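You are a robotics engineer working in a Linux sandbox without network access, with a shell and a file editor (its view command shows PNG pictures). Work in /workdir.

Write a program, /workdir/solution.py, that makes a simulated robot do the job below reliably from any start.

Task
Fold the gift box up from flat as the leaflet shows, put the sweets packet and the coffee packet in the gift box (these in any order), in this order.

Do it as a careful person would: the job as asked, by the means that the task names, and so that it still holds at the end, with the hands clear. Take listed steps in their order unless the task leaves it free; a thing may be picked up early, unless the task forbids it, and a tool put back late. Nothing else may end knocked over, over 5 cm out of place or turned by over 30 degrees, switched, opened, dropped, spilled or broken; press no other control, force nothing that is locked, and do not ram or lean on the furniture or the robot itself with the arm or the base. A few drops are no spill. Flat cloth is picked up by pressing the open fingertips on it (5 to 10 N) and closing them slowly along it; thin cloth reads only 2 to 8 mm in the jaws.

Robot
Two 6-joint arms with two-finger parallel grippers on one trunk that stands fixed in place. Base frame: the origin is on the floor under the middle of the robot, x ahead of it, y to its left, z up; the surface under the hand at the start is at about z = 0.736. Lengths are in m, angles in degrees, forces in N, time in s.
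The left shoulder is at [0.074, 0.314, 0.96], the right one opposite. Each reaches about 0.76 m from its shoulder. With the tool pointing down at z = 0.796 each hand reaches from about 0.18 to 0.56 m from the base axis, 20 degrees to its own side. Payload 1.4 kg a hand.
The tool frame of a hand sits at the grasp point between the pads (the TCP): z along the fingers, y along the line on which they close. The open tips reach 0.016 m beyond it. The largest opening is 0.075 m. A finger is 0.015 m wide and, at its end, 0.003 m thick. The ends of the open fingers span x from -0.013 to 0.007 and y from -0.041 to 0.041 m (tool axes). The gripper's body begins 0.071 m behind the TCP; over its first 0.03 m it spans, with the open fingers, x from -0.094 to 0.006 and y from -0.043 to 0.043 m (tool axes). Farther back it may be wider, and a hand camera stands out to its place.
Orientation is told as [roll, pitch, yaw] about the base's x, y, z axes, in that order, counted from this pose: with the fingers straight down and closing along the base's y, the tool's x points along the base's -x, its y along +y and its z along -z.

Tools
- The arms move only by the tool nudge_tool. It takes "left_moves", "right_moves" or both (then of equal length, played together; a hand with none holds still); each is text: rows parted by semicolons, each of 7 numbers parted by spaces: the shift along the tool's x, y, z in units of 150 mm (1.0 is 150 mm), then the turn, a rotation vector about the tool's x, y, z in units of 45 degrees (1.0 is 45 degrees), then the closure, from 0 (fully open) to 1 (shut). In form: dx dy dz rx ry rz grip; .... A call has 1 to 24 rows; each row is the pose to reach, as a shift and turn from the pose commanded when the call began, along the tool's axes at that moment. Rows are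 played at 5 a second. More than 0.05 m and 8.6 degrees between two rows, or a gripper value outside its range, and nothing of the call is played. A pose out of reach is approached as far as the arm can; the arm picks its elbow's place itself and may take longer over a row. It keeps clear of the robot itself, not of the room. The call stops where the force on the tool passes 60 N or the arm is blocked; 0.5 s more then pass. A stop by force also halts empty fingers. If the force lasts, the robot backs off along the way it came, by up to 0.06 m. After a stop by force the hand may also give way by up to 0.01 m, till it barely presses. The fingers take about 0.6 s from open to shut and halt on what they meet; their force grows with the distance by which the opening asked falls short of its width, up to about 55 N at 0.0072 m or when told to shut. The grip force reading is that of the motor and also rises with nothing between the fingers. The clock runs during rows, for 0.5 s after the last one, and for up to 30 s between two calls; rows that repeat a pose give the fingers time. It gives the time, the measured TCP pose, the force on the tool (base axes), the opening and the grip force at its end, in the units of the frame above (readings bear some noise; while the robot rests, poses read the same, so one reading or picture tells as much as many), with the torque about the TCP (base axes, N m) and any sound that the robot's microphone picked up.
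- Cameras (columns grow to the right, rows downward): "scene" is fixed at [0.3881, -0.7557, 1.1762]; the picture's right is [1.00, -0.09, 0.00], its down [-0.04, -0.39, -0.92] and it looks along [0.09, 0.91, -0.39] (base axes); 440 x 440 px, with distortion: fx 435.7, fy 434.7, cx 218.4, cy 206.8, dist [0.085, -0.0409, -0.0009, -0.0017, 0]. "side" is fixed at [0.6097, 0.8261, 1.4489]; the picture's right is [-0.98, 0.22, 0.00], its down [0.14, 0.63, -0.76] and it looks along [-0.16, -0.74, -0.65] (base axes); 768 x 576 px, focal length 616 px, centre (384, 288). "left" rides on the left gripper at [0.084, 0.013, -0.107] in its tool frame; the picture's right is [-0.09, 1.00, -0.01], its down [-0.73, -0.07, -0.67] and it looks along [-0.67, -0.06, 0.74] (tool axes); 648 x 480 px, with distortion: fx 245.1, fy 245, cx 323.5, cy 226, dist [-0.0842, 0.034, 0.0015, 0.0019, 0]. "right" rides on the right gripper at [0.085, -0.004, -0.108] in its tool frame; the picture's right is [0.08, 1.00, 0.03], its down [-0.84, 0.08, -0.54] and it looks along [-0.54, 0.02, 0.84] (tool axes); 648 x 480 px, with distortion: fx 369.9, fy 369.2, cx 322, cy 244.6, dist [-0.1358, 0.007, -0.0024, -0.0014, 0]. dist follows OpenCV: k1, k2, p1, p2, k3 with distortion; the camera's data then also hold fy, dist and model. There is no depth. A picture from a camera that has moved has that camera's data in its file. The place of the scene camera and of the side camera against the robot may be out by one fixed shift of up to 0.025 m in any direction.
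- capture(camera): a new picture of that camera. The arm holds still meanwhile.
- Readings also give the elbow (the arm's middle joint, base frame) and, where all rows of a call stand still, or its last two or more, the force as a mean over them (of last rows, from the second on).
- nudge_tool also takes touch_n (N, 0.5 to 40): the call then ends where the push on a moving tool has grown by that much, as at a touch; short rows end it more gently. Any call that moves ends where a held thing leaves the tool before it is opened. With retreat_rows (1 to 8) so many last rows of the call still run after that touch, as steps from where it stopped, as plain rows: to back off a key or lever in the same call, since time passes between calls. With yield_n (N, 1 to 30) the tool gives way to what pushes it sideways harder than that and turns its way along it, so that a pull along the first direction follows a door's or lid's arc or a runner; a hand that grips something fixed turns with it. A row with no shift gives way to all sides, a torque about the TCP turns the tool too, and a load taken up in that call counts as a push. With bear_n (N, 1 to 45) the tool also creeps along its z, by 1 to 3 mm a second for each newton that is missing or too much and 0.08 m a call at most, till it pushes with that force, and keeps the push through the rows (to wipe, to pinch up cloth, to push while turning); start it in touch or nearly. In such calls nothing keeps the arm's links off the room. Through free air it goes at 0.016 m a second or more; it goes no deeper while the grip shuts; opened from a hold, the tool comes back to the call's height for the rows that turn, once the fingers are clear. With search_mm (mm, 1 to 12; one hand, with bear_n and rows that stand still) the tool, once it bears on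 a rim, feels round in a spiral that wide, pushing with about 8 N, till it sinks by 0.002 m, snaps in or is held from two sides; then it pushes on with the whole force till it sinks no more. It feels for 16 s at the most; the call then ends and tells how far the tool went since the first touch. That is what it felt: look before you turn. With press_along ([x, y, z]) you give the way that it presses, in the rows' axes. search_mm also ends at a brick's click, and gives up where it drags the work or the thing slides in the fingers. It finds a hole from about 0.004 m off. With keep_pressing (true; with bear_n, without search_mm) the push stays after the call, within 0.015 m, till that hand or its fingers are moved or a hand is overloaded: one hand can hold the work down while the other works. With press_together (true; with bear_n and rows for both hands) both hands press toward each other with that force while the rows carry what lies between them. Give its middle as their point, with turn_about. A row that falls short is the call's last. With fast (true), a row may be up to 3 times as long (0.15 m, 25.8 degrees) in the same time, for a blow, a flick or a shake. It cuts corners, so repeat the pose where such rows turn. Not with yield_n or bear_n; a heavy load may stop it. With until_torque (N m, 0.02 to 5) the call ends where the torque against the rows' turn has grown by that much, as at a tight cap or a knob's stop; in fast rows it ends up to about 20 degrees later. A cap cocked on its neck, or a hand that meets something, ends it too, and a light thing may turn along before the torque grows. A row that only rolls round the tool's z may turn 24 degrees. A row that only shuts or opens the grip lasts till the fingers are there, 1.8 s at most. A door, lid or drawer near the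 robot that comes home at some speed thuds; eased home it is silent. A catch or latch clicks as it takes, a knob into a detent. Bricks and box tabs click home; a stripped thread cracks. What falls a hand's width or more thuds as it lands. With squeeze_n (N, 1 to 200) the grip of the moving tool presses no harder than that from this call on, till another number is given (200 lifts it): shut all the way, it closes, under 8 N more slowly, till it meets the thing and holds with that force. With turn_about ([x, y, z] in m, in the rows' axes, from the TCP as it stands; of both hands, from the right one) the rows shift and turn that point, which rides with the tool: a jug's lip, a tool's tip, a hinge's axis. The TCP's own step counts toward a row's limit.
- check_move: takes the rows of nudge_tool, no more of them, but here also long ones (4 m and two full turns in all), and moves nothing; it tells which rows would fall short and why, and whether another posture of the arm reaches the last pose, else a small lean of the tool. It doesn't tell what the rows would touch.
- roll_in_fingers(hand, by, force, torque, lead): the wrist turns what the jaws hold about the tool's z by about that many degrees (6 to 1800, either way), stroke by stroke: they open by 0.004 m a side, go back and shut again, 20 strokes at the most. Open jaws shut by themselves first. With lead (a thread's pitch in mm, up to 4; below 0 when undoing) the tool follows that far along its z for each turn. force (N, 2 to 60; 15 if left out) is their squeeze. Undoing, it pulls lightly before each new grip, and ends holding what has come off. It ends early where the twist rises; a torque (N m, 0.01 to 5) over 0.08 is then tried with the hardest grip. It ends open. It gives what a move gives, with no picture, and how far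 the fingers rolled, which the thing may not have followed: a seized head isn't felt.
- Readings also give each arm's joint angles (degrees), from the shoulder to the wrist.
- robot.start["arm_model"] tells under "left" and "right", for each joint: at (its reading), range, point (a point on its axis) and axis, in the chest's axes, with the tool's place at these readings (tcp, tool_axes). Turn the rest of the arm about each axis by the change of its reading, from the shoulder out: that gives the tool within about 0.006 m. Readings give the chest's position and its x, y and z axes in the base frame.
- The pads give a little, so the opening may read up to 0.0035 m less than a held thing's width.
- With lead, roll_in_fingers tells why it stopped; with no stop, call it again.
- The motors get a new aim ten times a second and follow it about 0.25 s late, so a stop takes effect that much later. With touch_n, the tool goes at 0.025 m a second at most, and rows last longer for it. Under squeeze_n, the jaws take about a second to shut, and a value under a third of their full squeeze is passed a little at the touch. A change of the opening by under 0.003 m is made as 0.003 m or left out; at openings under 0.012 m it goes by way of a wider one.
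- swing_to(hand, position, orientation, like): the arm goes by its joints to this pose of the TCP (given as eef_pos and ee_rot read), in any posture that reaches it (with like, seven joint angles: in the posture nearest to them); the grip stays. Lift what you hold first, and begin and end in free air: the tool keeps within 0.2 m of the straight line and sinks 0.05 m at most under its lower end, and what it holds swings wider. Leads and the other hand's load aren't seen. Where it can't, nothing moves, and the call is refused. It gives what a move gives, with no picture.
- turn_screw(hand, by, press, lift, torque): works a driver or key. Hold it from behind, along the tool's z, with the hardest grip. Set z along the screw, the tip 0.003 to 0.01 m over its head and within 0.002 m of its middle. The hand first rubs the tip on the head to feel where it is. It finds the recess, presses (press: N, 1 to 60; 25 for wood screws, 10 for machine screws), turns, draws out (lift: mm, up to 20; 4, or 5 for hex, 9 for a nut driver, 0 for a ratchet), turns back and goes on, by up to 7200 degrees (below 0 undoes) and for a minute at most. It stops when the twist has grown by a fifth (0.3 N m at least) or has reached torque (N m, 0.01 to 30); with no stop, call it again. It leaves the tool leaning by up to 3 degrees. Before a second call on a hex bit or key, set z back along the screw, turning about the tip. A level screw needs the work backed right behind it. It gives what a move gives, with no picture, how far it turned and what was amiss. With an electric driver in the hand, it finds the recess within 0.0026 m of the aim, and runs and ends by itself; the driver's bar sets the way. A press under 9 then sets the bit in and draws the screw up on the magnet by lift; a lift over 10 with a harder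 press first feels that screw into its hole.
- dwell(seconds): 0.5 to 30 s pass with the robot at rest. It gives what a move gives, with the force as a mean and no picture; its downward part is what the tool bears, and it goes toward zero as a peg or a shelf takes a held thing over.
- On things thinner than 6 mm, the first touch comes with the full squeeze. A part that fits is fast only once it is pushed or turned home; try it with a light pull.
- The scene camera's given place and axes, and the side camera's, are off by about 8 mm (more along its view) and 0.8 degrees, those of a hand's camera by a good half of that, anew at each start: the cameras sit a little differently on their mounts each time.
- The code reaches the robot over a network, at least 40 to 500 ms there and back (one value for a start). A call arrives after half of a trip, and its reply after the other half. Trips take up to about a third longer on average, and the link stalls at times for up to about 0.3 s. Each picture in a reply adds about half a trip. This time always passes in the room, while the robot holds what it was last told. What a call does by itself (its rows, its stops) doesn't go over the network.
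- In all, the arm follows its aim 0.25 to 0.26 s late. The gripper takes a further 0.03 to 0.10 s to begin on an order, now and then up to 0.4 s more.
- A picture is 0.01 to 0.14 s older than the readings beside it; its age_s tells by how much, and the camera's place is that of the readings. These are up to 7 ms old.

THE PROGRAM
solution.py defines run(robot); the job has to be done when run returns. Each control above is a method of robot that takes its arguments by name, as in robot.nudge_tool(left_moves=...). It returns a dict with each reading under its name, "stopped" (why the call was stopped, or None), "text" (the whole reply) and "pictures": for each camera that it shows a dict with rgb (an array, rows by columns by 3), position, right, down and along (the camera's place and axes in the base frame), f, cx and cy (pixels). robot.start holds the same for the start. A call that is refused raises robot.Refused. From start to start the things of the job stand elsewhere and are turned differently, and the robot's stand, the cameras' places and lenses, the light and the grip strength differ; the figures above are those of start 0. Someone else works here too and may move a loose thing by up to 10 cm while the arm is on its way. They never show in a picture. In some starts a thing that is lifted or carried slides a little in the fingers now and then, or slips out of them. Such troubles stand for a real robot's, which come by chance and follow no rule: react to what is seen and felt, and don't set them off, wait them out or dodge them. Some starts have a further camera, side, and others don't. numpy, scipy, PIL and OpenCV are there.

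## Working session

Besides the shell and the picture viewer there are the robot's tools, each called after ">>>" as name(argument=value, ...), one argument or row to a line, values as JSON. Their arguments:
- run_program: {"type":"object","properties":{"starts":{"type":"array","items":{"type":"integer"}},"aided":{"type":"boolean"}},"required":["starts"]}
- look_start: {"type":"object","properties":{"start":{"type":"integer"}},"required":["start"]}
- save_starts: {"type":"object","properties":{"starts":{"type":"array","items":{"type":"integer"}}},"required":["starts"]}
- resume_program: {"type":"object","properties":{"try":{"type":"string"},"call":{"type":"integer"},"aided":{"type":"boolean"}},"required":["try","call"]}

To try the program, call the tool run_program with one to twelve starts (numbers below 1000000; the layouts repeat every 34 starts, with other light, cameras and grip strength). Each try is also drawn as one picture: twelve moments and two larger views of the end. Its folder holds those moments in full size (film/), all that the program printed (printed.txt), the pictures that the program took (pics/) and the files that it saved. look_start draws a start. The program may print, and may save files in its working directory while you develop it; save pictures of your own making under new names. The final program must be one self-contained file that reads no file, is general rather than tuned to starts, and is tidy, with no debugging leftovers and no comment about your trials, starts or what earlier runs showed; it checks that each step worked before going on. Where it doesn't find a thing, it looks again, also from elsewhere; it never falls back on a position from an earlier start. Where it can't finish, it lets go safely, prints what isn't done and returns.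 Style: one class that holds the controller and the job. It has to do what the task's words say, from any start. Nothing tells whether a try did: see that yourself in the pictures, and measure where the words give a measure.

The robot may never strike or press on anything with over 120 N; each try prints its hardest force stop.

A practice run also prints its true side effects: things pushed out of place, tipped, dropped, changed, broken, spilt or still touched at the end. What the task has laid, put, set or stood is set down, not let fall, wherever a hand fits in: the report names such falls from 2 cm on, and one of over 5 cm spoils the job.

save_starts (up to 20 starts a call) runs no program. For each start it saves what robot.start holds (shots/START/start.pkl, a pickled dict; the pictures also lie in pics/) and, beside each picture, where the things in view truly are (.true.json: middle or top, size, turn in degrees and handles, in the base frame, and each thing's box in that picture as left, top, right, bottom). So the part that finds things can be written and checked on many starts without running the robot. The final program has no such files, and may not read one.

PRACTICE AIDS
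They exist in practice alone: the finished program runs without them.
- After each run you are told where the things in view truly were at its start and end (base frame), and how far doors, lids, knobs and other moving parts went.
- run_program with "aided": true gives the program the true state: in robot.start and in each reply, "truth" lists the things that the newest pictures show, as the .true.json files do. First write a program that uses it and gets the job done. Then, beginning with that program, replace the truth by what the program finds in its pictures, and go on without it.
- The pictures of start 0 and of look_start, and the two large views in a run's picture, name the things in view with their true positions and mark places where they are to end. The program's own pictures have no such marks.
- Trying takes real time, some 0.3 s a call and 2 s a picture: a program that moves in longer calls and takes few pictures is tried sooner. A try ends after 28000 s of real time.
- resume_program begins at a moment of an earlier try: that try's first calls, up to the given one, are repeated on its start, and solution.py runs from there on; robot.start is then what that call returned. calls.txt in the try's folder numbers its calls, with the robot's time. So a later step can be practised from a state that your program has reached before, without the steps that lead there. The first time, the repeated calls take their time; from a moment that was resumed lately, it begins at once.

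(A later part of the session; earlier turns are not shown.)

View /workdir/tmp/m1.png

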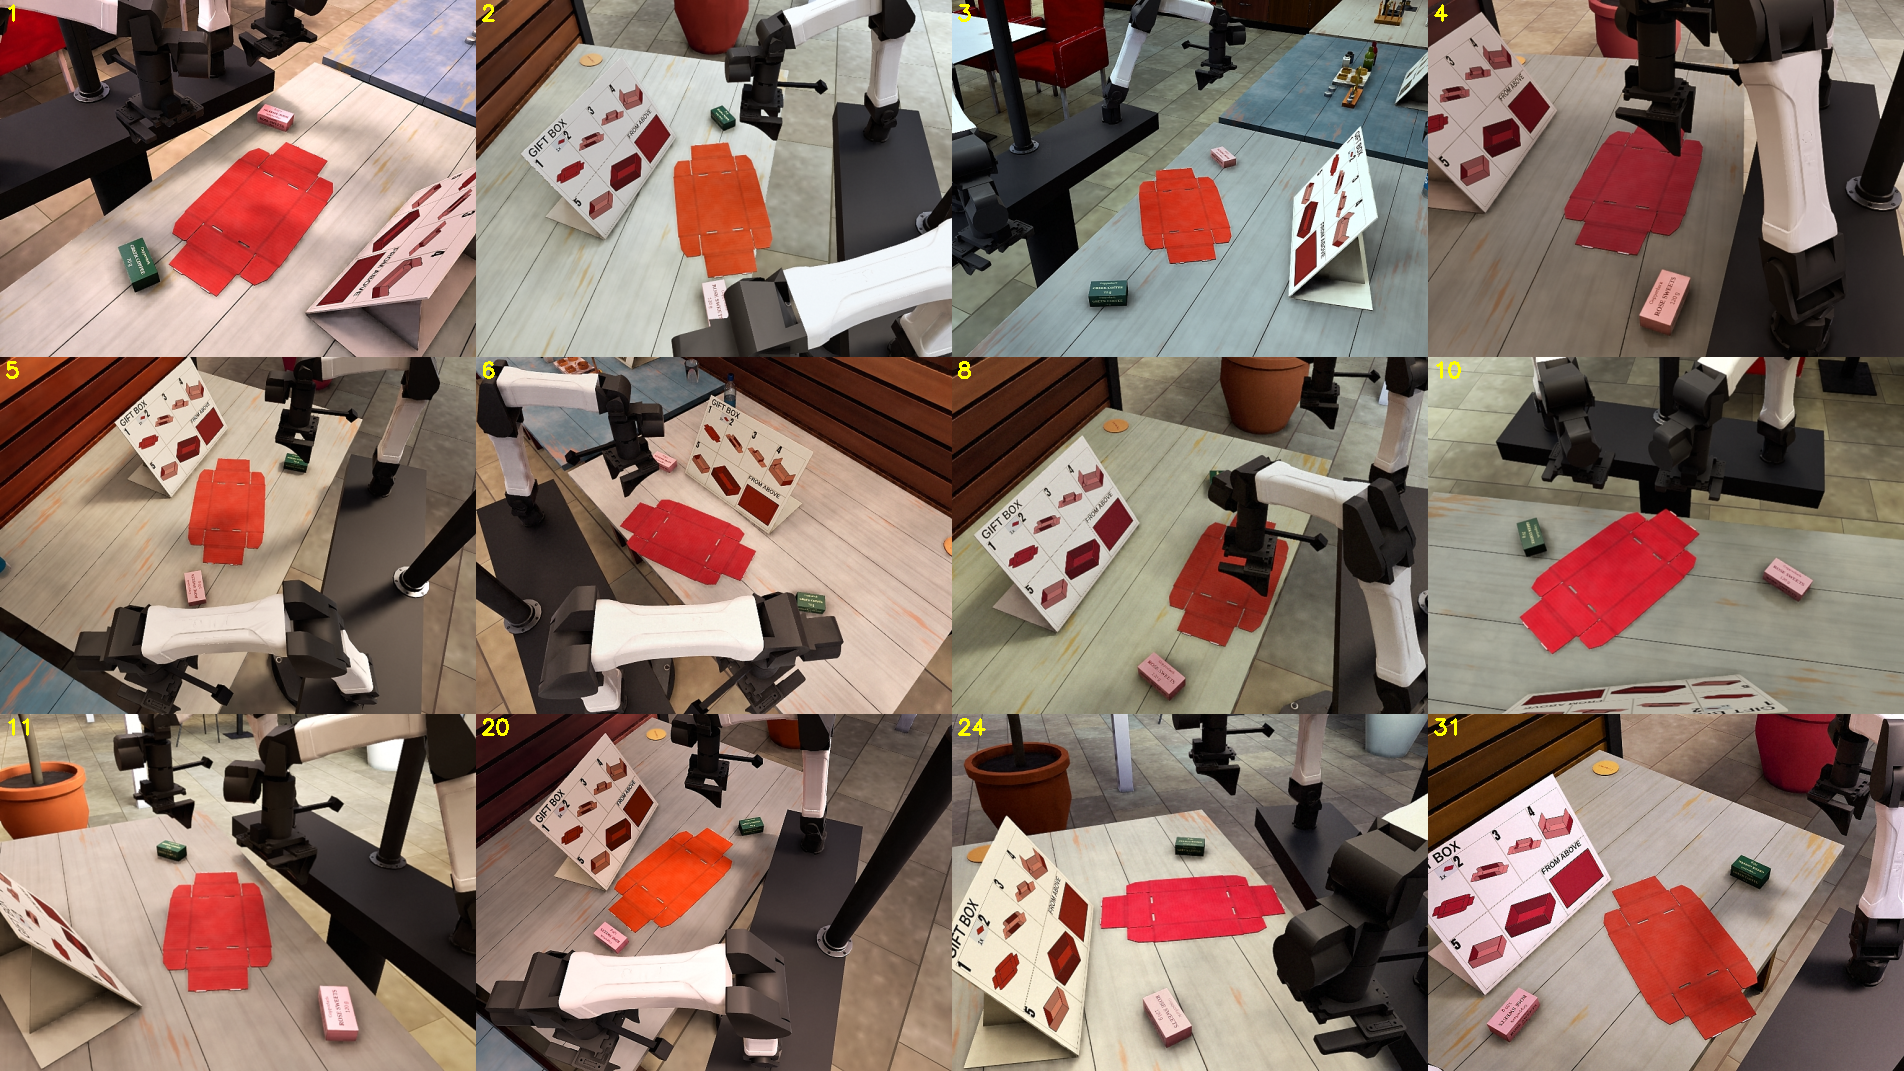

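View /workdir/tmp/m.png

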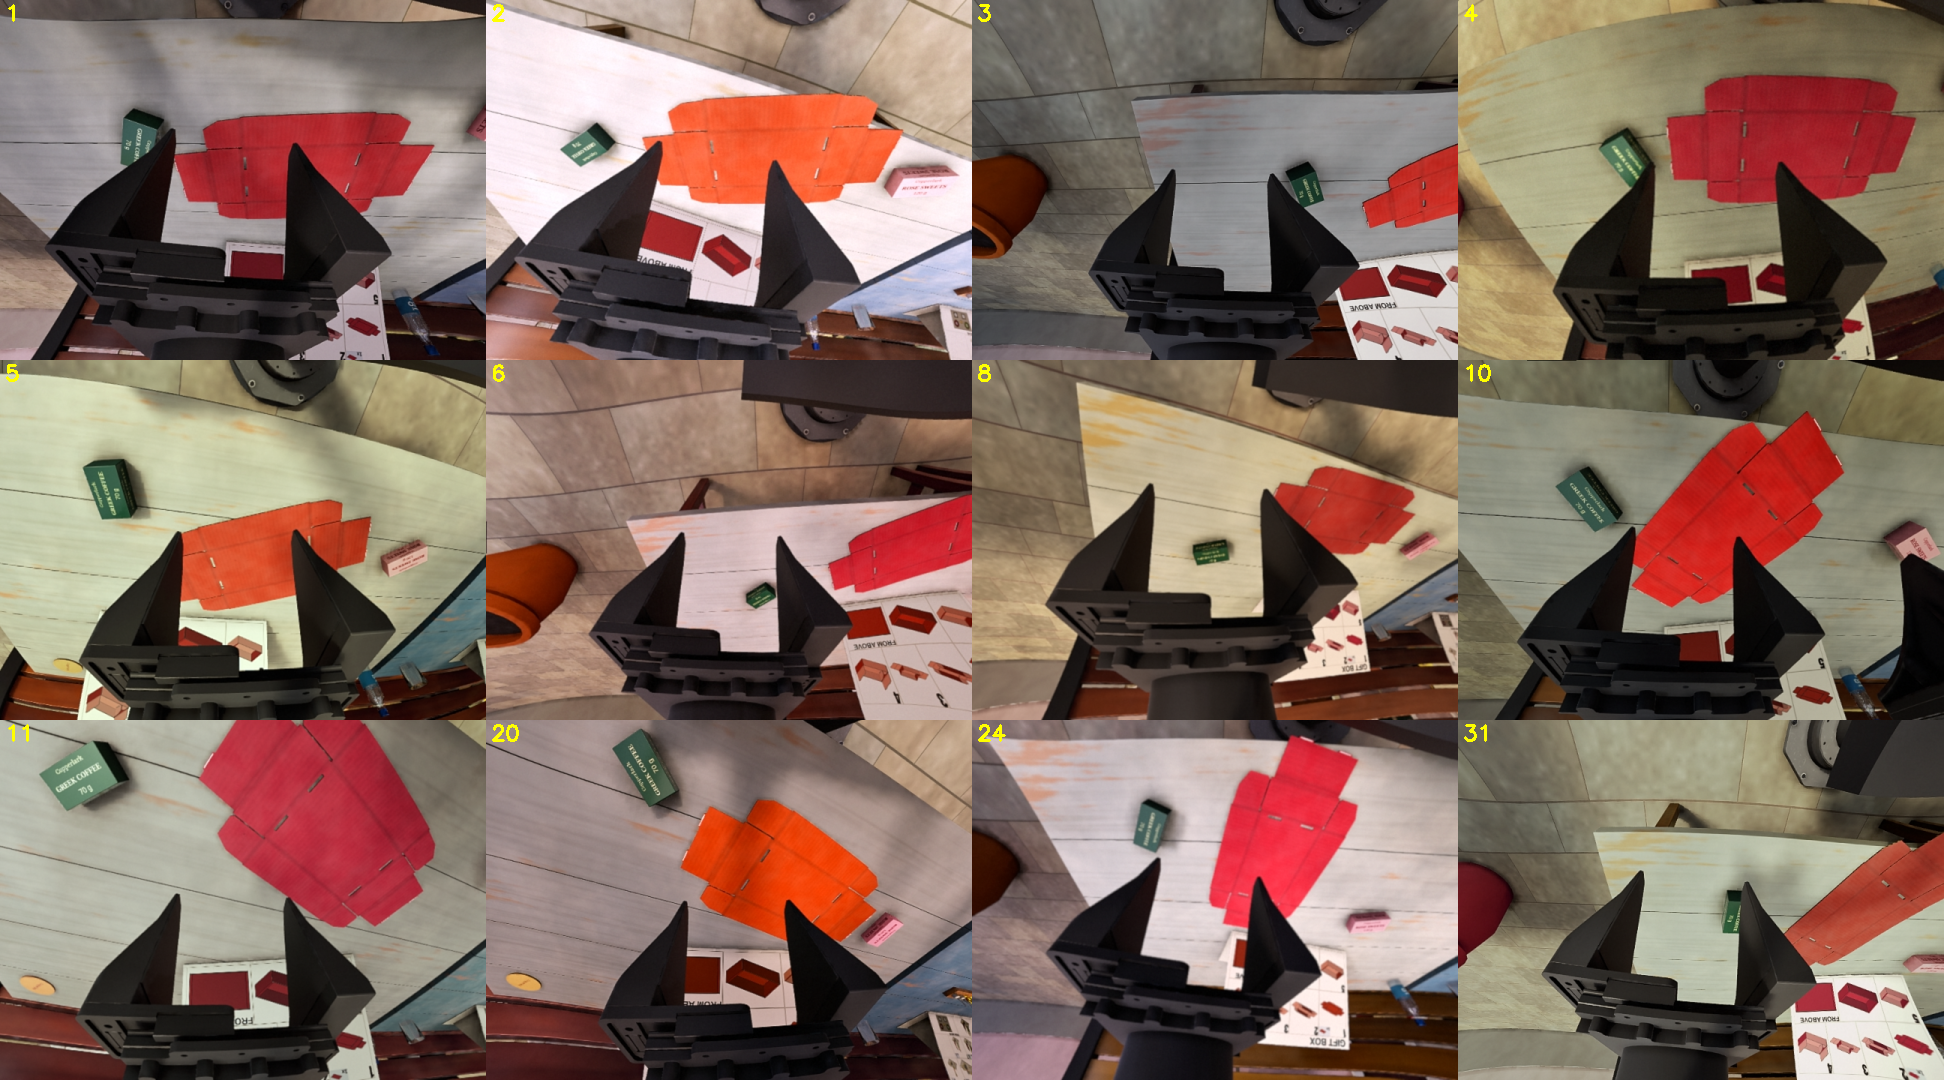

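```bash
cd /workdir; python3 -c "
import cv2,numpy as np
a=cv2.imread('shots/31/pics/000_side.png')[80:470,0:330]
b=cv2.imread('shots/8/pics/000_side.png')[110:470,0:330]
a=cv2.resize(a,None,fx=3,fy=3,interpolation=cv2.INTER_CUBIC); b=cv2.resize(b,(990,1170),interpolation=cv2.INTER_CUBIC)
cv2.imwrite('tmp/m.png',np.hstack([a,b]))
"
```

```text
(no output)
```

View /workdir/tmp/m.png

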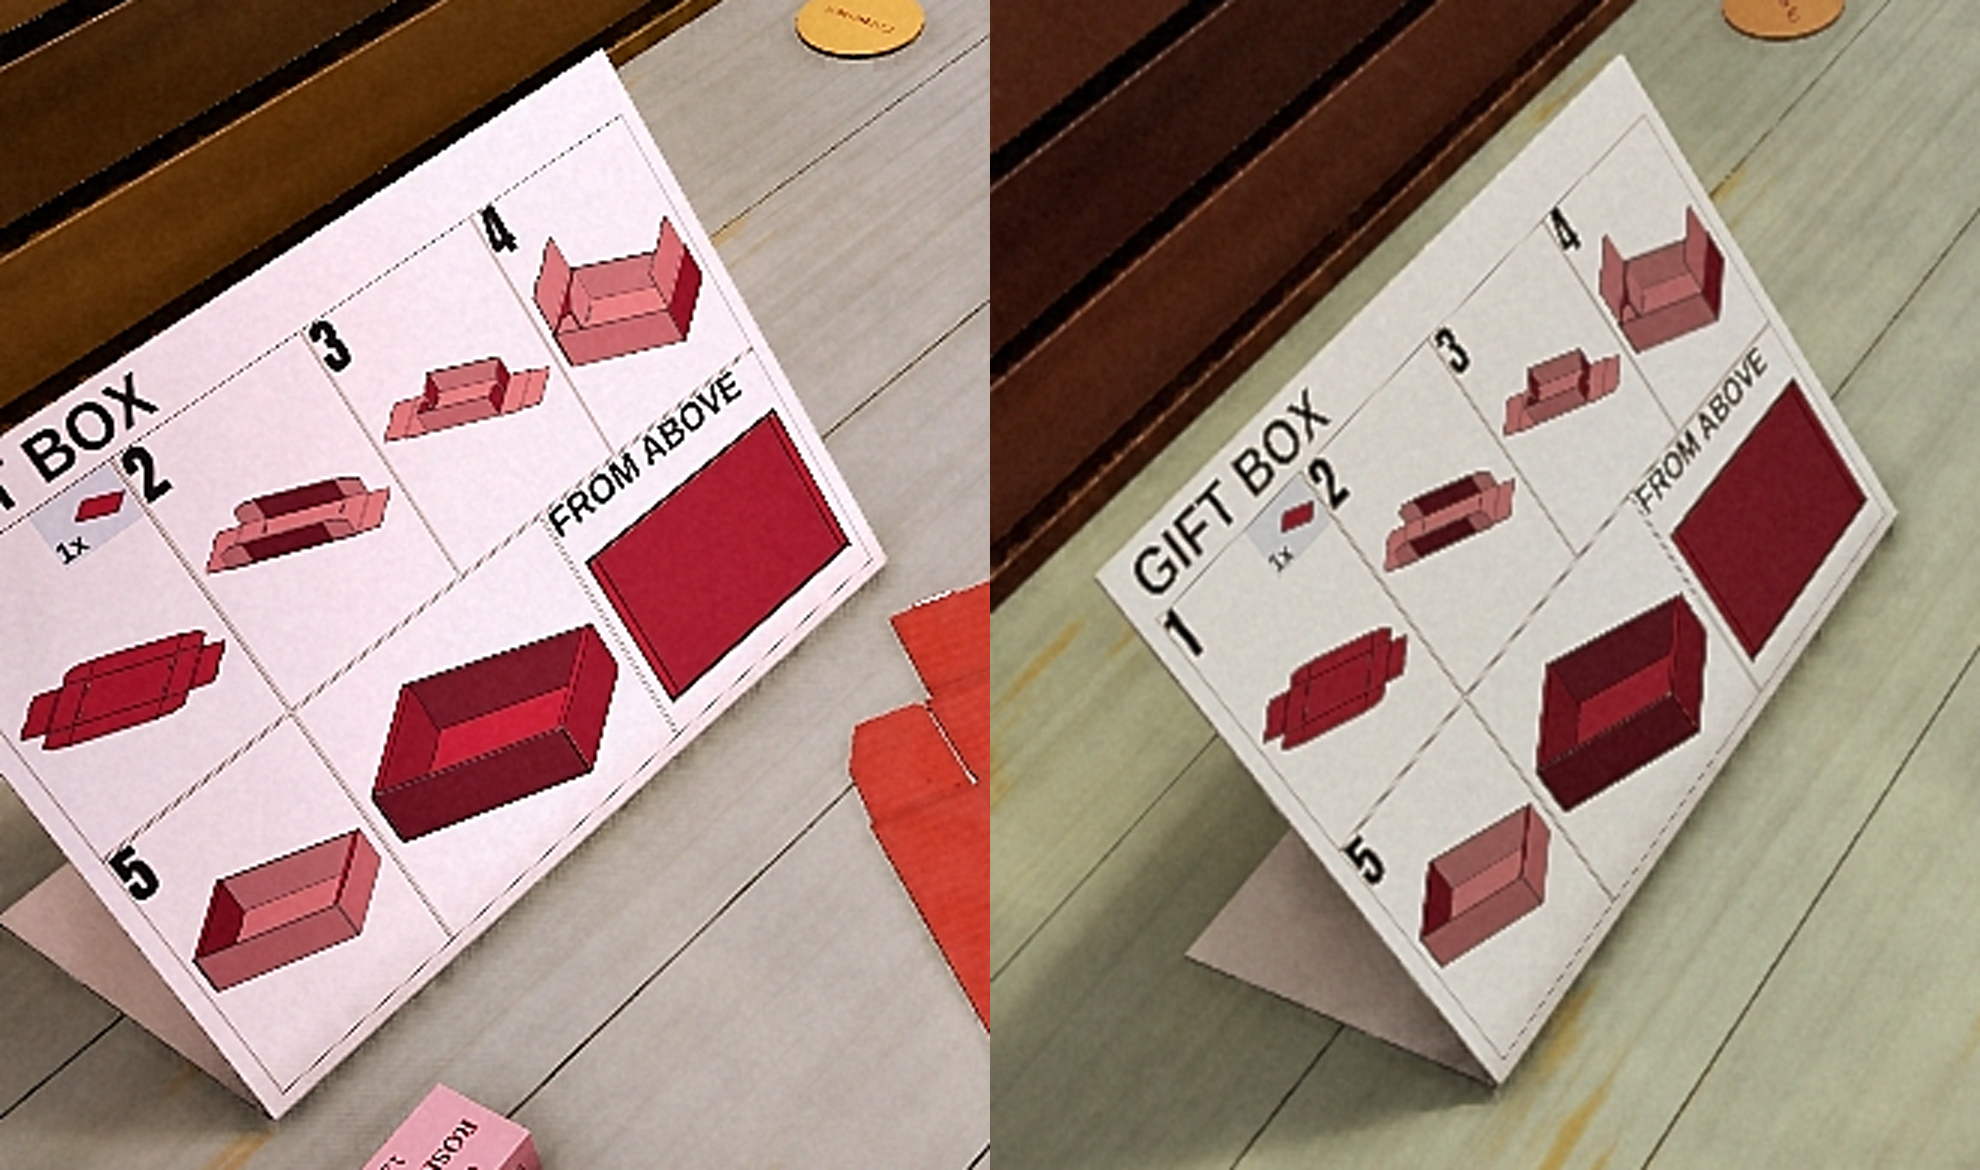

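```bash
cd /workdir; cat > solution.py <<'E'
import numpy as np, os, time, sys
def show(tag,r):
    print('-----',tag); print(r['text']); print({k:(v if k not in('text','pictures','truth') else (list(v) if k=='pictures' else '...')) for k,v in r.items() if k!='arm_model'}.keys(), list(r.get('pictures',{})))
def run(robot):
    print(os.getcwd(), [m for m in dir(robot) if not m.startswith('_')])
    t=time.time()
    r=robot.nudge_tool(right_moves="0 0 0.2 0 0 0 0; 0 0 0.4 0 0 0 0.5; 0 0 0.4 0 0 0 1; 0 0 0.4 0 0 0 1"); show('a',r); print(time.time()-t)
    print(r.get('truth'))
    r=robot.check_move(right_moves="-2 0 0 0 0 0 0; -4 0 0 0 0 0 0"); show('check',r)
    r=robot.capture(camera='right'); show('cap',r); print(time.time()-t)
    r=robot.dwell(seconds=0.5); show('dwell',r); print(time.time()-t)
    r=robot.nudge_tool(right_moves="0 0 0.3 0 0 0 1; 0 0 0.6 0 0 0 1; 0 0 0.9 0 0 0 1; 0 0 1.2 0 0 0 1",touch_n=5); show('touch',r); print(time.time()-t)
    r=robot.nudge_tool(right_moves="0 0 0 0 0 0 1"); show('zero',r); print(time.time()-t)
    r=robot.nudge_tool(right_moves="0 0 -0.2 0 0 0 1;0 0 -0.4 0 0 0 1"); show('up',r); print(time.time()-t)
    r=robot.swing_to(hand='left',position=[0.3,0.3,0.9],orientation=[0,0,-45]); show('swing',r); print(time.time()-t)
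    r=robot.capture(camera='side')
E
```

```text
(no output)
```

>>> run_program(
  starts=[26],
  aided=true,
)

```text
start 26: the program ran to its end; ended at 14 s after 9 calls; force stops 0; side effects: none; picture: runs/003_start26/film.png
truly, at the start (base frame, m): gift box middle [0.365, -0.008, 0.737], turned -106.0 degrees; sweets packet middle [0.428, 0.265, 0.749], turned 166.0 degrees; gift box inside top [0.369, -0.009, 0.738], turned -106.0 degrees; coffee packet middle [0.432, -0.356, 0.751], turned -33.0 degrees; gift box left wall top middle [0.412, 0.155, 0.737], turned to 0.0 degrees (shut 90.0, open 0.0); gift box left front ear middle [0.312, 0.147, 0.737], turned to 0.0 degrees (shut 90.0, open 0.0); gift box left inner wall middle [0.421, 0.186, 0.737], turned to 0.0 degrees (shut 90.0, open 0.0); gift box left outer wall middle [0.403, 0.124, 0.737], turned to 0.0 degrees (shut 90.0, open 0.0); gift box left back ear middle [0.493, 0.095, 0.737], turned to 0.0 degrees (shut 90.0, open 0.0); gift box front wall middle [0.273, 0.018, 0.737], turned to 0.0 degrees (shut 90.0, open 0.0); gift box back wall middle [0.457, -0.035, 0.737], turned to 0.0 degrees (shut 90.0, open 0.0); gift box right front ear middle [0.237, -0.111, 0.737], turned to 0.0 degrees (shut 90.0, open 0.0); gift box right outer wall middle [0.327, -0.14, 0.737], turned to 0.0 degrees (shut 90.0, open 0.0); gift box right inner wall middle [0.309, -0.202, 0.737], turned to 0.0 degrees (shut 90.0, open 0.0); leaflet middle [0.686, 0.009, 0.868], turned -67.0 degrees; gift box right back ear middle [0.418, -0.164, 0.737], turned to 0.0 degrees (shut 90.0, open 0.0)
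truly, at the end (base frame, m): gift box middle [0.365, -0.008, 0.737], turned -106.0 degrees; sweets packet middle [0.428, 0.265, 0.749], turned 166.0 degrees; gift box inside top [0.369, -0.009, 0.738], turned -106.0 degrees; coffee packet middle [0.432, -0.356, 0.751], turned -33.0 degrees; gift box left front ear middle [0.312, 0.147, 0.737], turned to 0.0 degrees (shut 90.0, open 0.0); gift box left inner wall middle [0.421, 0.186, 0.737], turned to 0.0 degrees (shut 90.0, open 0.0); gift box left wall top middle [0.412, 0.155, 0.737], turned to 0.0 degrees (shut 90.0, open 0.0); gift box left outer wall middle [0.403, 0.124, 0.737], turned to 0.0 degrees (shut 90.0, open 0.0); gift box right inner wall middle [0.309, -0.202, 0.737], turned to 0.0 degrees (shut 90.0, open 0.0); gift box right wall top middle [0.318, -0.171, 0.737], turned to 0.0 degrees (shut 90.0, open 0.0); gift box left back ear middle [0.493, 0.095, 0.737], turned to 0.0 degrees (shut 90.0, open 0.0); gift box front wall middle [0.273, 0.018, 0.737], turned to 0.0 degrees (shut 90.0, open 0.0); gift box right outer wall middle [0.327, -0.14, 0.737], turned to 0.0 degrees (shut 90.0, open 0.0); gift box right back ear middle [0.418, -0.164, 0.737], turned to 0.0 degrees (shut 90.0, open 0.0); gift box right front ear middle [0.237, -0.111, 0.737], turned to 0.0 degrees (shut 90.0, open 0.0); gift box back wall middle [0.457, -0.035, 0.737], turned to 0.0 degrees (shut 90.0, open 0.0)
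truly, parts that move: gift box left wall top turns from 90 (shut) to 0 (open) degrees: 0 at the start, 0 to 0 on the way, 0 at the end; gift box left front ear turns from 90 (shut) to 0 (open) degrees: 0 at the start, 0 to 0 on the way, 0 at the end; gift box left inner wall turns from 90 (shut) to 0 (open) degrees: 0 at the start, 0 to 0 on the way, 0 at the end; gift box left outer wall turns from 90 (shut) to 0 (open) degrees: 0 at the start, 0 to 0 on the way, 0 at the end; gift box left back ear turns from 90 (shut) to 0 (open) degrees: 0 at the start, 0 to 0 on the way, 0 at the end; gift box front wall turns from 90 (shut) to 0 (open) degrees: 0 at the start, 0 to 0 on the way, 0 at the end; gift box back wall turns from 90 (shut) to 0 (open) degrees: 0 at the start, 0 to 0 on the way, 0 at the end; gift box right front ear turns from 90 (shut) to 0 (open) degrees: 0 at the start, 0 to 0 on the way, 0 at the end
mean force', 'right_wrist_torque', 'right_width', 'right_grasp_force', 'right_joint angles', 'right_elbow', "right joints allow a turn about the tool's z of", 'chest position', 'chest axes', 'truth', 'pictures']) []
7.0826005935668945
----- up
time: 12.8
left_eef_pos: [0.3595, 0.1723, 0.9458]
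left_ee_rot: [0.9, -1.2, -0.6]
left_force: [-0.8, 1.1, 0.5]
left_wrist_torque: [-0.01, 0.01, 0.02]
left_width: 0.075
left_grasp_force: 0.0
left_joint angles: [21.0, 20.3, 0.0, 88.1, 70.7, 91.2, 20.4]
left_elbow: [0.1641, 0.26, 1.2079]
right_eef_pos: [0.2617, -0.4808, 0.8083]
right_ee_rot: [-0.9, -1.4, -0.6]
right_force: [-0.8, -0.8, -3.3]
right_wrist_torque: [-0.07, -0.11, 0.04]
right_width: 0.0
right_grasp_force: 40.1
right_joint angles: [-36.4, 18.5, 0.0, 124.8, 35.0, 90.0, -35.8]
right_elbow: [0.1441, -0.362, 1.2099]
right joints allow a turn about the tool's z of: [160.0, -80.0]
chest position: [-0.0, -0.0, 0.96]
chest axes: [[1.0, 0.0, 0.0], [0.0, 1.0, 0.0], [0.0, 0.0, 1.0]]
dict_keys(['stopped', 'text', 'time', 'left_eef_pos', 'left_ee_rot', 'left_force', 'left_wrist_torque', 'left_width', 'left_grasp_force', 'left_joint angles', 'left_elbow', 'right_eef_pos', 'right_ee_rot', 'right_force', 'right_wrist_torque', 'right_width', 'right_grasp_force', 'right_joint angles', 'right_elbow', "right joints allow a turn about the tool's z of", 'chest position', 'chest axes', 'truth', 'pictures']) []
7.626675605773926
----- swing
time: 13.9
left_eef_pos: [0.2911, 0.3007, 0.9003]
left_ee_rot: [-0.5, 3.1, -40.7]
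left_force: [6.0, -1.0, 0.7]
left_wrist_torque: [0.09, 0.1, 0.09]
left_width: 0.075
left_grasp_force: 0.1
left_joint angles: [6.9, 4.4, 0.0, 119.1, 59.3, 91.3, -33.8]
left_elbow: [0.0999, 0.295, 1.223]
right_eef_pos: [0.2564, -0.4768, 0.8094]
right_ee_rot: [0.0, -0.1, -0.6]
right_force: [-0.6, -1.0, -2.8]
right_wrist_torque: [-0.1, -0.11, 0.03]
right_width: 0.0
right_grasp_force: 40.0
right_joint angles: [-36.4, 18.5, 0.0, 124.8, 36.6, 90.0, -35.8]
right_elbow: [0.1441, -0.362, 1.2099]
chest position: [-0.0, -0.0, 0.96]
chest axes: [[1.0, 0.0, 0.0], [0.0, 1.0, 0.0], [0.0, 0.0, 1.0]]
dict_keys(['stopped', 'text', 'time', 'left_eef_pos', 'left_ee_rot', 'left_force', 'left_wrist_torque', 'left_width', 'left_grasp_force', 'left_joint angles', 'left_elbow', 'right_eef_pos', 'right_ee_rot', 'right_force', 'right_wrist_torque', 'right_width', 'right_grasp_force', 'right_joint angles', 'right_elbow', 'chest position', 'chest axes', 'truth', 'pictures']) []
8.366013050079346
```

```bash
cd /workdir; ls -R runs | head -40; cat runs/003_start26/calls.txt; grep -v -e '^chest' -e '^left_' -e dict_keys runs/003_start26/printed.txt | cut -c1-700 | head -120
```

```text
runs:
003_start26

runs/003_start26:
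calls.txt
film
film.png
pics
printed.txt
solution.py

runs/003_start26/film:
00_0s.png
01_0s.png
02_0s.png
03_11s.png
04_11s.png
05_11s.png
06_11s.png
07_11s.png
08_11s.png
09_14s.png
10_14s.png
11_14s.png

runs/003_start26/pics:
000_left.json
000_left.png
000_right.json
000_right.png
000_scene.json
000_scene.png
000_side.json
000_side.png
003_right.json
003_right.png
010_side.json
010_side.png
1 2.0 s nudge_tool
2 2.0 s check_move
3 2.1 s capture
4 3.2 s dwell
5 11.0 s nudge_tool
6 11.8 s nudge_tool
7 12.8 s nudge_tool
8 13.9 s swing_to
9 13.9 s capture
/workdir/runs/003_start26 ['Refused', 'start']
----- a
time: 2.0
right_eef_pos: [0.2561, -0.476, 0.945]
right_ee_rot: [-0.7, -1.1, -0.7]
right_force: [-0.3, 0.7, 2.3]
right_mean force: [0.22, -0.17, 2.86]
right_wrist_torque: [0.01, 0.08, 0.03]
right_width: 0.0
right_grasp_force: 40.3
right_joint angles: [-36.3, 5.0, 0.0, 107.2, 66.5, 90.0, -35.6]
right_elbow: [0.095, -0.3249, 1.2229]
right joints allow a turn about the tool's z of: [160.0, -80.0]
1.0658543109893799
[{'name': 'gift box', 'centre': [0.365, -0.008, 0.737], 'size': [0.216, 0.133, 0.003], 'yaw': -106.0, 'tilt': 0, 'foot_top_z': [0.735, 0.738]}, {'name': 'sweets packet', 'centre': [0.428, 0.265, 0.749], 'size': [0.093, 0.049, 0.028], 'yaw': 166.0, 'tilt': 0, 'foot_top_z': [0.735, 0.763]}, {'name': 'gift box inside', 'top': [0.369, -0.009, 0.738], 'size': [0.172, 0.106], 'yaw': -106.0}, {'name': 'coffee packet', 'centre': [0.432, -0.356, 0.751], 'size': [0.09, 0.051, 0.031], 'yaw': -33.0, 'tilt': 0, 'foot_top_z': [0.735, 0.767]}, {'name': 'gift box left wall top', 'centre': [0.412, 0.155, 0.737], 'moves': 'turns', 'axis': [0.96, -0.28, 0.0], 'pivot': [0.411, 0.152, 0.737], 'now': 0.0, 'shut_o
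----- check
right hand would fall short: row 1, 2 (row 1: joint 4 at its end (1 is at the shoulder); short by 0.101 m and 0.0 degrees; no clear posture reaches the last pose from here)
----- cap
taken
1.8286728858947754
----- dwell
time: 3.2
right_eef_pos: [0.2561, -0.476, 0.945]
right_ee_rot: [-0.7, -1.1, -0.7]
right_force: [-0.2, -0.7, 3.6]
right_mean force: [0.08, -0.02, 2.71]
right_wrist_torque: [0.07, 0.1, 0.01]
right_width: 0.0
right_grasp_force: 40.1
right_joint angles: [-36.3, 5.0, 0.0, 107.2, 66.5, 90.0, -35.6]
right_elbow: [0.095, -0.3249, 1.2229]
2.4056098461151123
----- touch
time: 11.0
right_eef_pos: [0.262, -0.4819, 0.763]
right_ee_rot: [-0.6, -0.9, -0.6]
right_force: [0.1, -1.7, 4.8]
right_wrist_torque: [0.07, 0.12, 0.01]
right_width: 0.0
right_grasp_force: 40.3
right_joint angles: [-36.6, 26.6, 0.0, 126.8, 25.5, 90.0, -36.0]
right_elbow: [0.1709, -0.3821, 1.196]
right joints allow a turn about the tool's z of: [160.0, -80.0]
6.335466623306274
----- zero
time: 11.8
right_eef_pos: [0.2622, -0.482, 0.7627]
right_ee_rot: [-0.7, -1.1, -0.6]
right_force: [0.5, -1.9, 3.2]
right_mean force: [0.81, -1.22, 3.33]
right_wrist_torque: [0.04, 0.1, 0.03]
right_width: 0.0
right_grasp_force: 40.5
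right_joint angles: [-36.6, 26.6, 0.0, 126.9, 25.3, 90.0, -36.0]
right_elbow: [0.1709, -0.3821, 1.196]
right joints allow a turn about the tool's z of: [160.0, -80.0]
7.0826005935668945
----- up
time: 12.8
right_eef_pos: [0.2617, -0.4808, 0.8083]
right_ee_rot: [-0.9, -1.4, -0.6]
right_force: [-0.8, -0.8, -3.3]
right_wrist_torque: [-0.07, -0.11, 0.04]
right_width: 0.0
right_grasp_force: 40.1
right_joint angles: [-36.4, 18.5, 0.0, 124.8, 35.0, 90.0, -35.8]
right_elbow: [0.1441, -0.362, 1.2099]
right joints allow a turn about the tool's z of: [160.0, -80.0]
7.626675605773926
----- swing
time: 13.9
right_eef_pos: [0.2564, -0.4768, 0.8094]
right_ee_rot: [0.0, -0.1, -0.6]
right_force: [-0.6, -1.0, -2.8]
right_wrist_torque: [-0.1, -0.11, 0.03]
right_width: 0.0
right_grasp_force: 40.0
right_joint angles: [-36.4, 18.5, 0.0, 124.8, 36.6, 90.0, -35.8]
right_elbow: [0.1441, -0.362, 1.2099]
8.366013050079346
```

View /workdir/runs/003_start26/film.png

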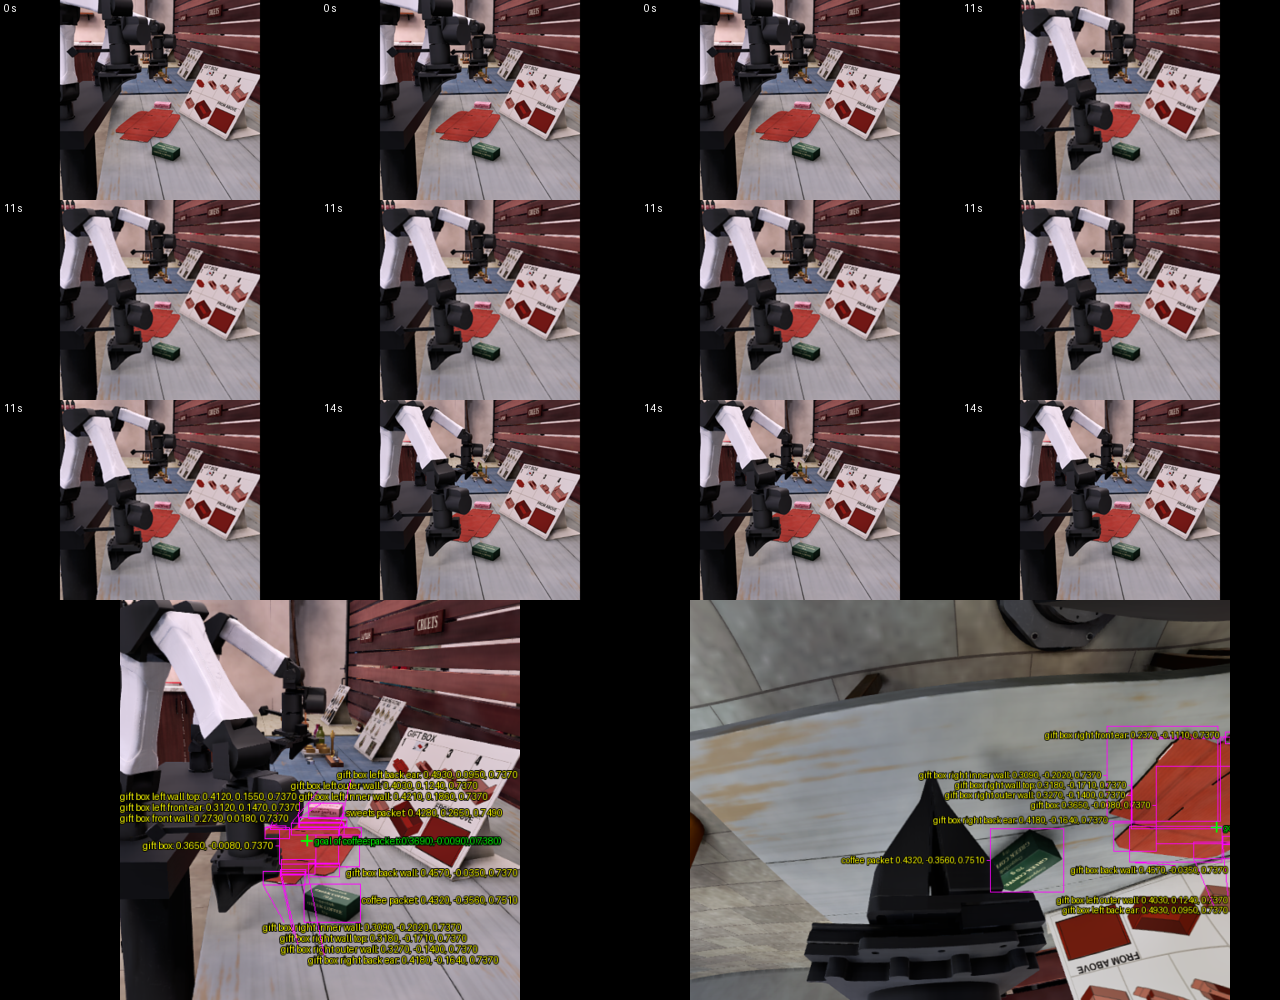

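```bash
cd /workdir; mkdir -p dev; cat > dev/lib.py <<'E'
import numpy as np, cv2, json, pickle, os
from scipy.spatial.transform import Rotation as Rot
R0=np.diag([-1.,1,-1])
A=np.array
def rpy2R(r): return Rot.from_euler('xyz',r,degrees=True).as_matrix()@R0
def R2rpy(R): return Rot.from_matrix(R@R0).as_euler('xyz',degrees=True)
def rot(ax,deg):
    ax=A(ax,float); return Rot.from_rotvec(ax/np.linalg.norm(ax)*np.radians(deg)).as_matrix()
def T(p,R):
    M=np.eye(4); M[:3,:3]=R; M[:3,3]=p; return M
def inv(M): return T(-M[:3,:3].T@M[:3,3],M[:3,:3].T)
def rv(R): return Rot.from_matrix(R).as_rotvec()
def lerp(a,b,t): return T(a[:3,3]+(b[:3,3]-a[:3,3])*t, a[:3,:3]@Rot.from_rotvec(rv(a[:3,:3].T@b[:3,:3])*t).as_matrix())
def expm(w):
    return cv2.Rodrigues(A(w,float))[0]
class Kin:
    def __init__(s,m,chest=(0,0,0.96)):
        k=[0,1,3,4,5,6]
        s.at=np.radians(A(m['at'])[k]); s.rng=np.radians(A(m['range'])[k]); s.pt=A(m['point'])[k]+A(chest); s.ax=A(m['axis'])[k]
        s.ax/=np.linalg.norm(s.ax,axis=1)[:,None]
        u,_,vt=np.linalg.svd(A(m['tool_axes']).T); s.T0=T(A(m['tcp'])+A(chest),u@vt)
    def fk(s,q,full=False):
        M=np.eye(4); P=[];X=[]
        for i in range(6):
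            P.append(M[:3,:3]@s.pt[i]+M[:3,3]); X.append(M[:3,:3]@s.ax[i])
            R=expm(s.ax[i]*(q[i]-s.at[i])); M=M@T(s.pt[i]-R@s.pt[i],R)
        M=M@s.T0
        if not full: return M
        P=A(P);X=A(X)
        return M,np.vstack([np.cross(X,M[:3,3]-P).T,X.T]),P
    def ik(s,M,q=None,it=40):
        q=(s.at if q is None else q).copy()
        for _ in range(it):
            C,J,_=s.fk(q,True)
            e=np.r_[M[:3,3]-C[:3,3],rv(M[:3,:3]@C[:3,:3].T)]
            W=A([1,1,1,.2,.2,.2]); e=e*W; J=J*W[:,None]
            if np.linalg.norm(e)<1e-5: break
            d=np.linalg.solve(J.T@J+1e-5*np.eye(6),J.T@e); d*=min(1,0.4/np.abs(d).max())
            q=np.clip(q+d,s.rng[:,0],s.rng[:,1])
        return q,np.linalg.norm(e)
HANDS=('left','right')
class Bot:
    def __init__(s,robot,state=None):
        s.robot=robot; s.r=robot.start; s.f=open('log.txt','a'); s.n=0; s.tiles=[]; s.rec=[]
        s.cmd={h:s.meas(h) for h in HANDS}; s.grip={h:(0. if s.r[h+'_width']>0.07 else 1.) for h in HANDS}
        if 'arm_model' in s.r: s.kin={h:Kin(s.r['arm_model'][h],s.r['chest position']) for h in HANDS}
        s.th={}; s.upd(s.r)
    def log(s,*a): print(*a,file=s.f); s.f.flush()
    def upd(s,r):
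        if 'left_eef_pos' in r: s.r=r
        for t in r.get('truth',[]): s.th[t['name'].replace('gift box ','')]=t
        for l in r['text'].split('\n'):
            if not l.startswith(('left_','right_','chest','time','left joints','right joints','taken')): s.log('   !!',l[:300])
    def meas(s,h): return T(s.r[h+'_eef_pos'],rpy2R(s.r[h+'_ee_rot']))
    def q(s,h): return np.radians(A(s.r[h+'_joint angles'])[[0,1,3,4,5,6]])
    def box(s):
        t=s.th['gift box']; y=t['yaw']
        y=(y+180)%180   # u to the left
        return T([t['centre'][0],t['centre'][1],t['foot_top_z'][0]],rot([0,0,1],y-90))
    def angles(s):
        ab=lambda n:''.join(w[0] for w in n.split()).upper()
        return ' '.join(f"{ab(n)}={t['now']:.0f}" for n,t in sorted(s.th.items()) if 'now' in t and abs(t['now'])>=1)
    def status(s,tag,hs=HANDS):
        b=s.th.get('gift box',{})
        s.log(f"[{tag}] t={s.r['time']} box",b.get('centre'),b.get('yaw'),b.get('tilt'),s.angles())
        for h in hs:
            M=s.meas(h); s.log('    ',h[0],'p',np.round(M[:3,3],4),'cmd-meas mm',np.round((s.cmd[h]-M)[:3,3]*1e3,1),'deg',np.round(np.degrees(rv(s.cmd[h][:3,:3]@M[:3,:3].T)),1),'F',s.r[h+'_force'],'w',s.r[h+'_width'])
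    def snap(s,tag,cams=('side',)):
        for c in cams:
            r=s.robot.capture(camera=c); s.upd(r); p=r['pictures'][c]
            s.rec.append(dict(tag=tag,cam=c,pic=p,r={k:v for k,v in s.r.items() if k not in('pictures','text')},cmd={h:s.cmd[h].copy() for h in HANDS},th=dict(s.th)))
        pickle.dump(s.rec,open('rec.pkl','wb'))
        return p
    def path(s,left=None,right=None,step=0.02,dstep=7,hold=0,**kw):
        """lists of (pose, grip) key frames, equal length"""
        K={h:k for h,k in zip(HANDS,(left,right)) if k is not None}
        n=max(len(k) for k in K.values()); rows={h:[] for h in K}; cur={h:(s.cmd[h],s.grip[h]) for h in K}
        for i in range(n):
            nx={}
            for h,k in K.items():
                e=k[min(i,len(k)-1)]
                nx[h]=e if isinstance(e,tuple) else (e,cur[h][1])
            m=max(max(np.linalg.norm((nx[h][0]-cur[h][0])[:3,3])/step,np.degrees(np.linalg.norm(rv(cur[h][0][:3,:3].T@nx[h][0][:3,:3])))/dstep) for h in K)
            m=max(1,int(np.ceil(m-1e-6)))
            for j in range(1,m+1):
                for h in K: rows[h].append((lerp(cur[h][0],nx[h][0],j/m),cur[h][1]+(nx[h][1]-cur[h][1])*j/m))
            cur=nx
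        for h in K: rows[h]+=[rows[h][-1]]*hold
        N=len(next(iter(rows.values())))
        for i in range(0,N,24):
            a={}
            for h in K:
                I=inv(s.cmd[h]); t=[]
                for M,g in rows[h][i:i+24]:
                    D=I@M; t.append(' '.join(f'{x:.5f}' for x in [*(D[:3,3]/0.15),*(np.degrees(rv(D[:3,:3]))/45),min(1,max(0,g))]))
                a[h+'_moves']='; '.join(t)
            r=s.robot.nudge_tool(**a,**kw); s.upd(r)
            for h in K: s.cmd[h],s.grip[h]=rows[h][i:i+24][-1]
            if r['stopped']:
                s.log('   STOP',r['stopped'])
                for h in K: s.cmd[h]=s.meas(h)
                return r
        return r
    def swing(s,h,M):
        r=s.robot.swing_to(hand=h,position=[float(x) for x in M[:3,3]],orientation=[float(x) for x in R2rpy(M[:3,:3])]); s.upd(r); s.cmd[h]=M.copy()
TIP=A([-0.003,0,0.016])
def tool(tip,R,off=TIP): return T(A(tip)-R@off,R)
def ori(yaw,pitch=0,roll=0):
    """yaw about vertical; pitch>0 points the fingers toward the body side (-x tool); roll about the tool's x"""
    return rot([0,0,1],yaw)@rot([0,1,0],-pitch)@rot([1,0,0],roll)@R0
E
cat > dev/show.py <<'E'
import sys,pickle,cv2,numpy as np,glob
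run=sorted(glob.glob('/workdir/runs/*'))[-1] if sys.argv[1]=='-' else glob.glob(f'/workdir/runs/{sys.argv[1]}*')[0]
n=int(sys.argv[2]) if len(sys.argv)>2 else 4
half=float(sys.argv[3]) if len(sys.argv)>3 else 0.24
sel=sys.argv[4] if len(sys.argv)>4 else ':'
rec=pickle.load(open(run+'/rec.pkl','rb')); rec=eval(f'rec[{sel}]') if ':' in sel else [rec[int(i)] for i in sel.split(',')]
W=1800//n; H=W*3//4; ims=[]
for e in rec:
    p=e['pic']; im=p['rgb'][:,:,::-1].copy()
    if e['cam'] in('side','scene') and 'gift box' in e['th']:
        c=np.array(e['th']['gift box']['centre'])+[0,0,0.04]-p['position']; z=c@p['along']
        u=p['cx']+p['f']*(c@p['right'])/z; v=p['cy']+p['f']*(c@p['down'])/z; r=p['f']*half/z; k=W/2/r
        im=cv2.warpAffine(im,np.array([[k,0,W/2-k*u],[0,k,H/2-k*v]]),(W,H),flags=cv2.INTER_CUBIC)
    else: im=cv2.resize(im,(W,H),interpolation=cv2.INTER_AREA)
    im=(255*(im/255.)**0.7).astype(np.uint8)
    cv2.putText(im,e['tag'],(4,16),0,0.55,(0,255,255),2); ims.append(im)
while len(ims)%n: ims.append(ims[0]*0)
cv2.imwrite('/workdir/tmp/m.png',np.vstack([np.hstack(ims[i:i+n]) for i in range(0,len(ims),n)]))
E
cat > solution.py <<'E'
import sys; sys.path.insert(0,'/workdir/dev')
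from lib import *
def run(robot):
    b=Bot(robot); B=b.box()   # box frame: x away, y left
    P=lambda x,y,z:(B@A([x,y,z,1]))[:3]; RB=B[:3,:3]
    RL=RB@ori(-20,10); RR=RB@ori(90,0)
    b.path(left=[(tool(P(0.0,0.08,0.15),RL),1)],right=[(tool(P(-0.16,-0.05,0.15),RB@ori(45)),1)])
    b.status('above'); b.snap('above',('side','left','right'))
    b.path(left=[tool(P(0.0,0.08,0.02),RL)],right=[tool(P(-0.15,-0.05,0.02),RR)])
    b.status('near')
    for z in (0.0,-0.01,-0.02):
        b.path(left=[tool(P(0.0,0.08,z),RL)],step=0.005); b.status(f'l{z}',['left'])
    for z in (0.0,-0.005,-0.012):
        b.path(right=[tool(P(-0.15,-0.05,z),RR)],step=0.005); b.status(f'r{z}',['right'])
    b.snap('down',('side','scene','left','right'))
    for x in (-0.135,-0.125,-0.115):
        b.path(right=[tool(P(x,-0.05,-0.008),RR)],step=0.005); b.status(f'rx{x}',['right'])
    b.snap('push',('side','right'))
    for a in (0,10,20,40,60,80,100):
        r=0.048; t=np.radians(a)
        b.path(right=[tool(P(-0.0665-r*np.cos(t),-0.05,r*np.sin(t)*0.8),RR)],step=0.005); b.snap(f'a{a}'); b.status(f'a{a}',['right'])
    b.path(right=[tool(P(-0.14,-0.05,0.04),RR)]); b.snap('rel'); b.status('rel')
    b.upd(robot.dwell(seconds=10)); b.status('10s')
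E
```

```text
(no output)
```

>>> run_program(
  starts=[4],
  aided=true,
)

```text
start 4: the program ran to its end; ended at 36 s after 37 calls; force stops 0; side effects: giftbox is still touched; picture: runs/004_start4/film.png
truly, at the start (base frame, m): gift box middle [0.407, -0.094, 0.732], turned -87.0 degrees; sweets packet middle [0.253, 0.223, 0.745], turned -95.0 degrees; gift box inside top [0.411, -0.094, 0.734], turned -87.0 degrees; coffee packet middle [0.424, -0.394, 0.749], turned 28.0 degrees; gift box left front ear middle [0.306, 0.036, 0.732], turned to 0.0 degrees (shut 90.0, open 0.0); gift box left outer wall middle [0.4, 0.044, 0.732], turned to 0.0 degrees (shut 90.0, open 0.0); gift box left wall top middle [0.398, 0.076, 0.732], turned to 0.0 degrees (shut 90.0, open 0.0); gift box left inner wall middle [0.397, 0.108, 0.732], turned to 0.0 degrees (shut 90.0, open 0.0); gift box front wall middle [0.311, -0.099, 0.732], turned to 0.0 degrees (shut 90.0, open 0.0); gift box right front ear middle [0.319, -0.233, 0.732], turned to 0.0 degrees (shut 90.0, open 0.0); gift box right wall top middle [0.415, -0.263, 0.732], turned to 0.0 degrees (shut 90.0, open 0.0); gift box left back ear middle [0.494, 0.045, 0.732], turned to 0.0 degrees (shut 90.0, open 0.0); gift box right outer wall middle [0.414, -0.231, 0.732], turned to 0.0 degrees (shut 90.0, open 0.0); gift box right inner wall middle [0.417, -0.295, 0.732], turned to 0.0 degrees (shut 90.0, open 0.0); gift box back wall middle [0.502, -0.089, 0.732], turned to 0.0 degrees (shut 90.0, open 0.0); gift box right back ear middle [0.508, -0.224, 0.732], turned to 0.0 degrees (shut 90.0, open 0.0)
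truly, at the end (base frame, m): gift box middle [0.407, -0.094, 0.732], turned -87.0 degrees; sweets packet middle [0.253, 0.223, 0.745], turned -95.0 degrees; gift box inside top [0.411, -0.094, 0.734], turned -87.0 degrees; coffee packet middle [0.424, -0.394, 0.749], turned 28.0 degrees; gift box left outer wall middle [0.4, 0.043, 0.732], turned to 0.0 degrees (shut 90.0, open 0.0); gift box left wall top middle [0.398, 0.076, 0.732], turned to -0.0 degrees (shut 90.0, open 0.0); gift box left front ear middle [0.306, 0.036, 0.733], turned to 0.0 degrees (shut 90.0, open 0.0); gift box left back ear middle [0.494, 0.046, 0.732], turned to 0.0 degrees (shut 90.0, open 0.0); gift box front wall middle [0.312, -0.099, 0.733], turned to 0.7 degrees (shut 90.0, open 0.0); gift box left inner wall middle [0.397, 0.108, 0.732], turned to -0.0 degrees (shut 90.0, open 0.0); gift box right front ear middle [0.32, -0.233, 0.733], turned to 0.0 degrees (shut 90.0, open 0.0); gift box back wall middle [0.503, -0.089, 0.732], turned to 0.0 degrees (shut 90.0, open 0.0); gift box right outer wall middle [0.414, -0.231, 0.732], turned to -0.0 degrees (shut 90.0, open 0.0); gift box right wall top middle [0.416, -0.263, 0.732], turned to 0.0 degrees (shut 90.0, open 0.0); gift box right inner wall middle [0.418, -0.295, 0.732], turned to 0.0 degrees (shut 90.0, open 0.0); gift box right back ear middle [0.508, -0.223, 0.732], turned to -0.0 degrees (shut 90.0, open 0.0)
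truly, parts that move: gift box left front ear turns from 90 (shut) to 0 (open) degrees: 0 at the start, 0 to 0 on the way, 0 at the end; gift box left outer wall turns from 90 (shut) to 0 (open) degrees: 0 at the start, 0 to 0 on the way, 0 at the end; gift box left wall top turns from 90 (shut) to 0 (open) degrees: 0 at the start, 0 to 0 on the way, -0 at the end; gift box left inner wall turns from 90 (shut) to 0 (open) degrees: 0 at the start, 0 to 0 on the way, -0 at the end; gift box front wall turns from 90 (shut) to 0 (open) degrees: 0 at the start, 0 to 0.7 on the way, 0.7 at the end; gift box right front ear turns from 90 (shut) to 0 (open) degrees: 0 at the start, 0 to 0 on the way, 0 at the end; gift box right wall top turns from 90 (shut) to 0 (open) degrees: 0 at the start, 0 to 0 on the way, 0 at the end; gift box left back ear turns from 90 (shut) to 0 (open) degrees: 0 at the start, 0 to 0 on the way, 0 at the end
```

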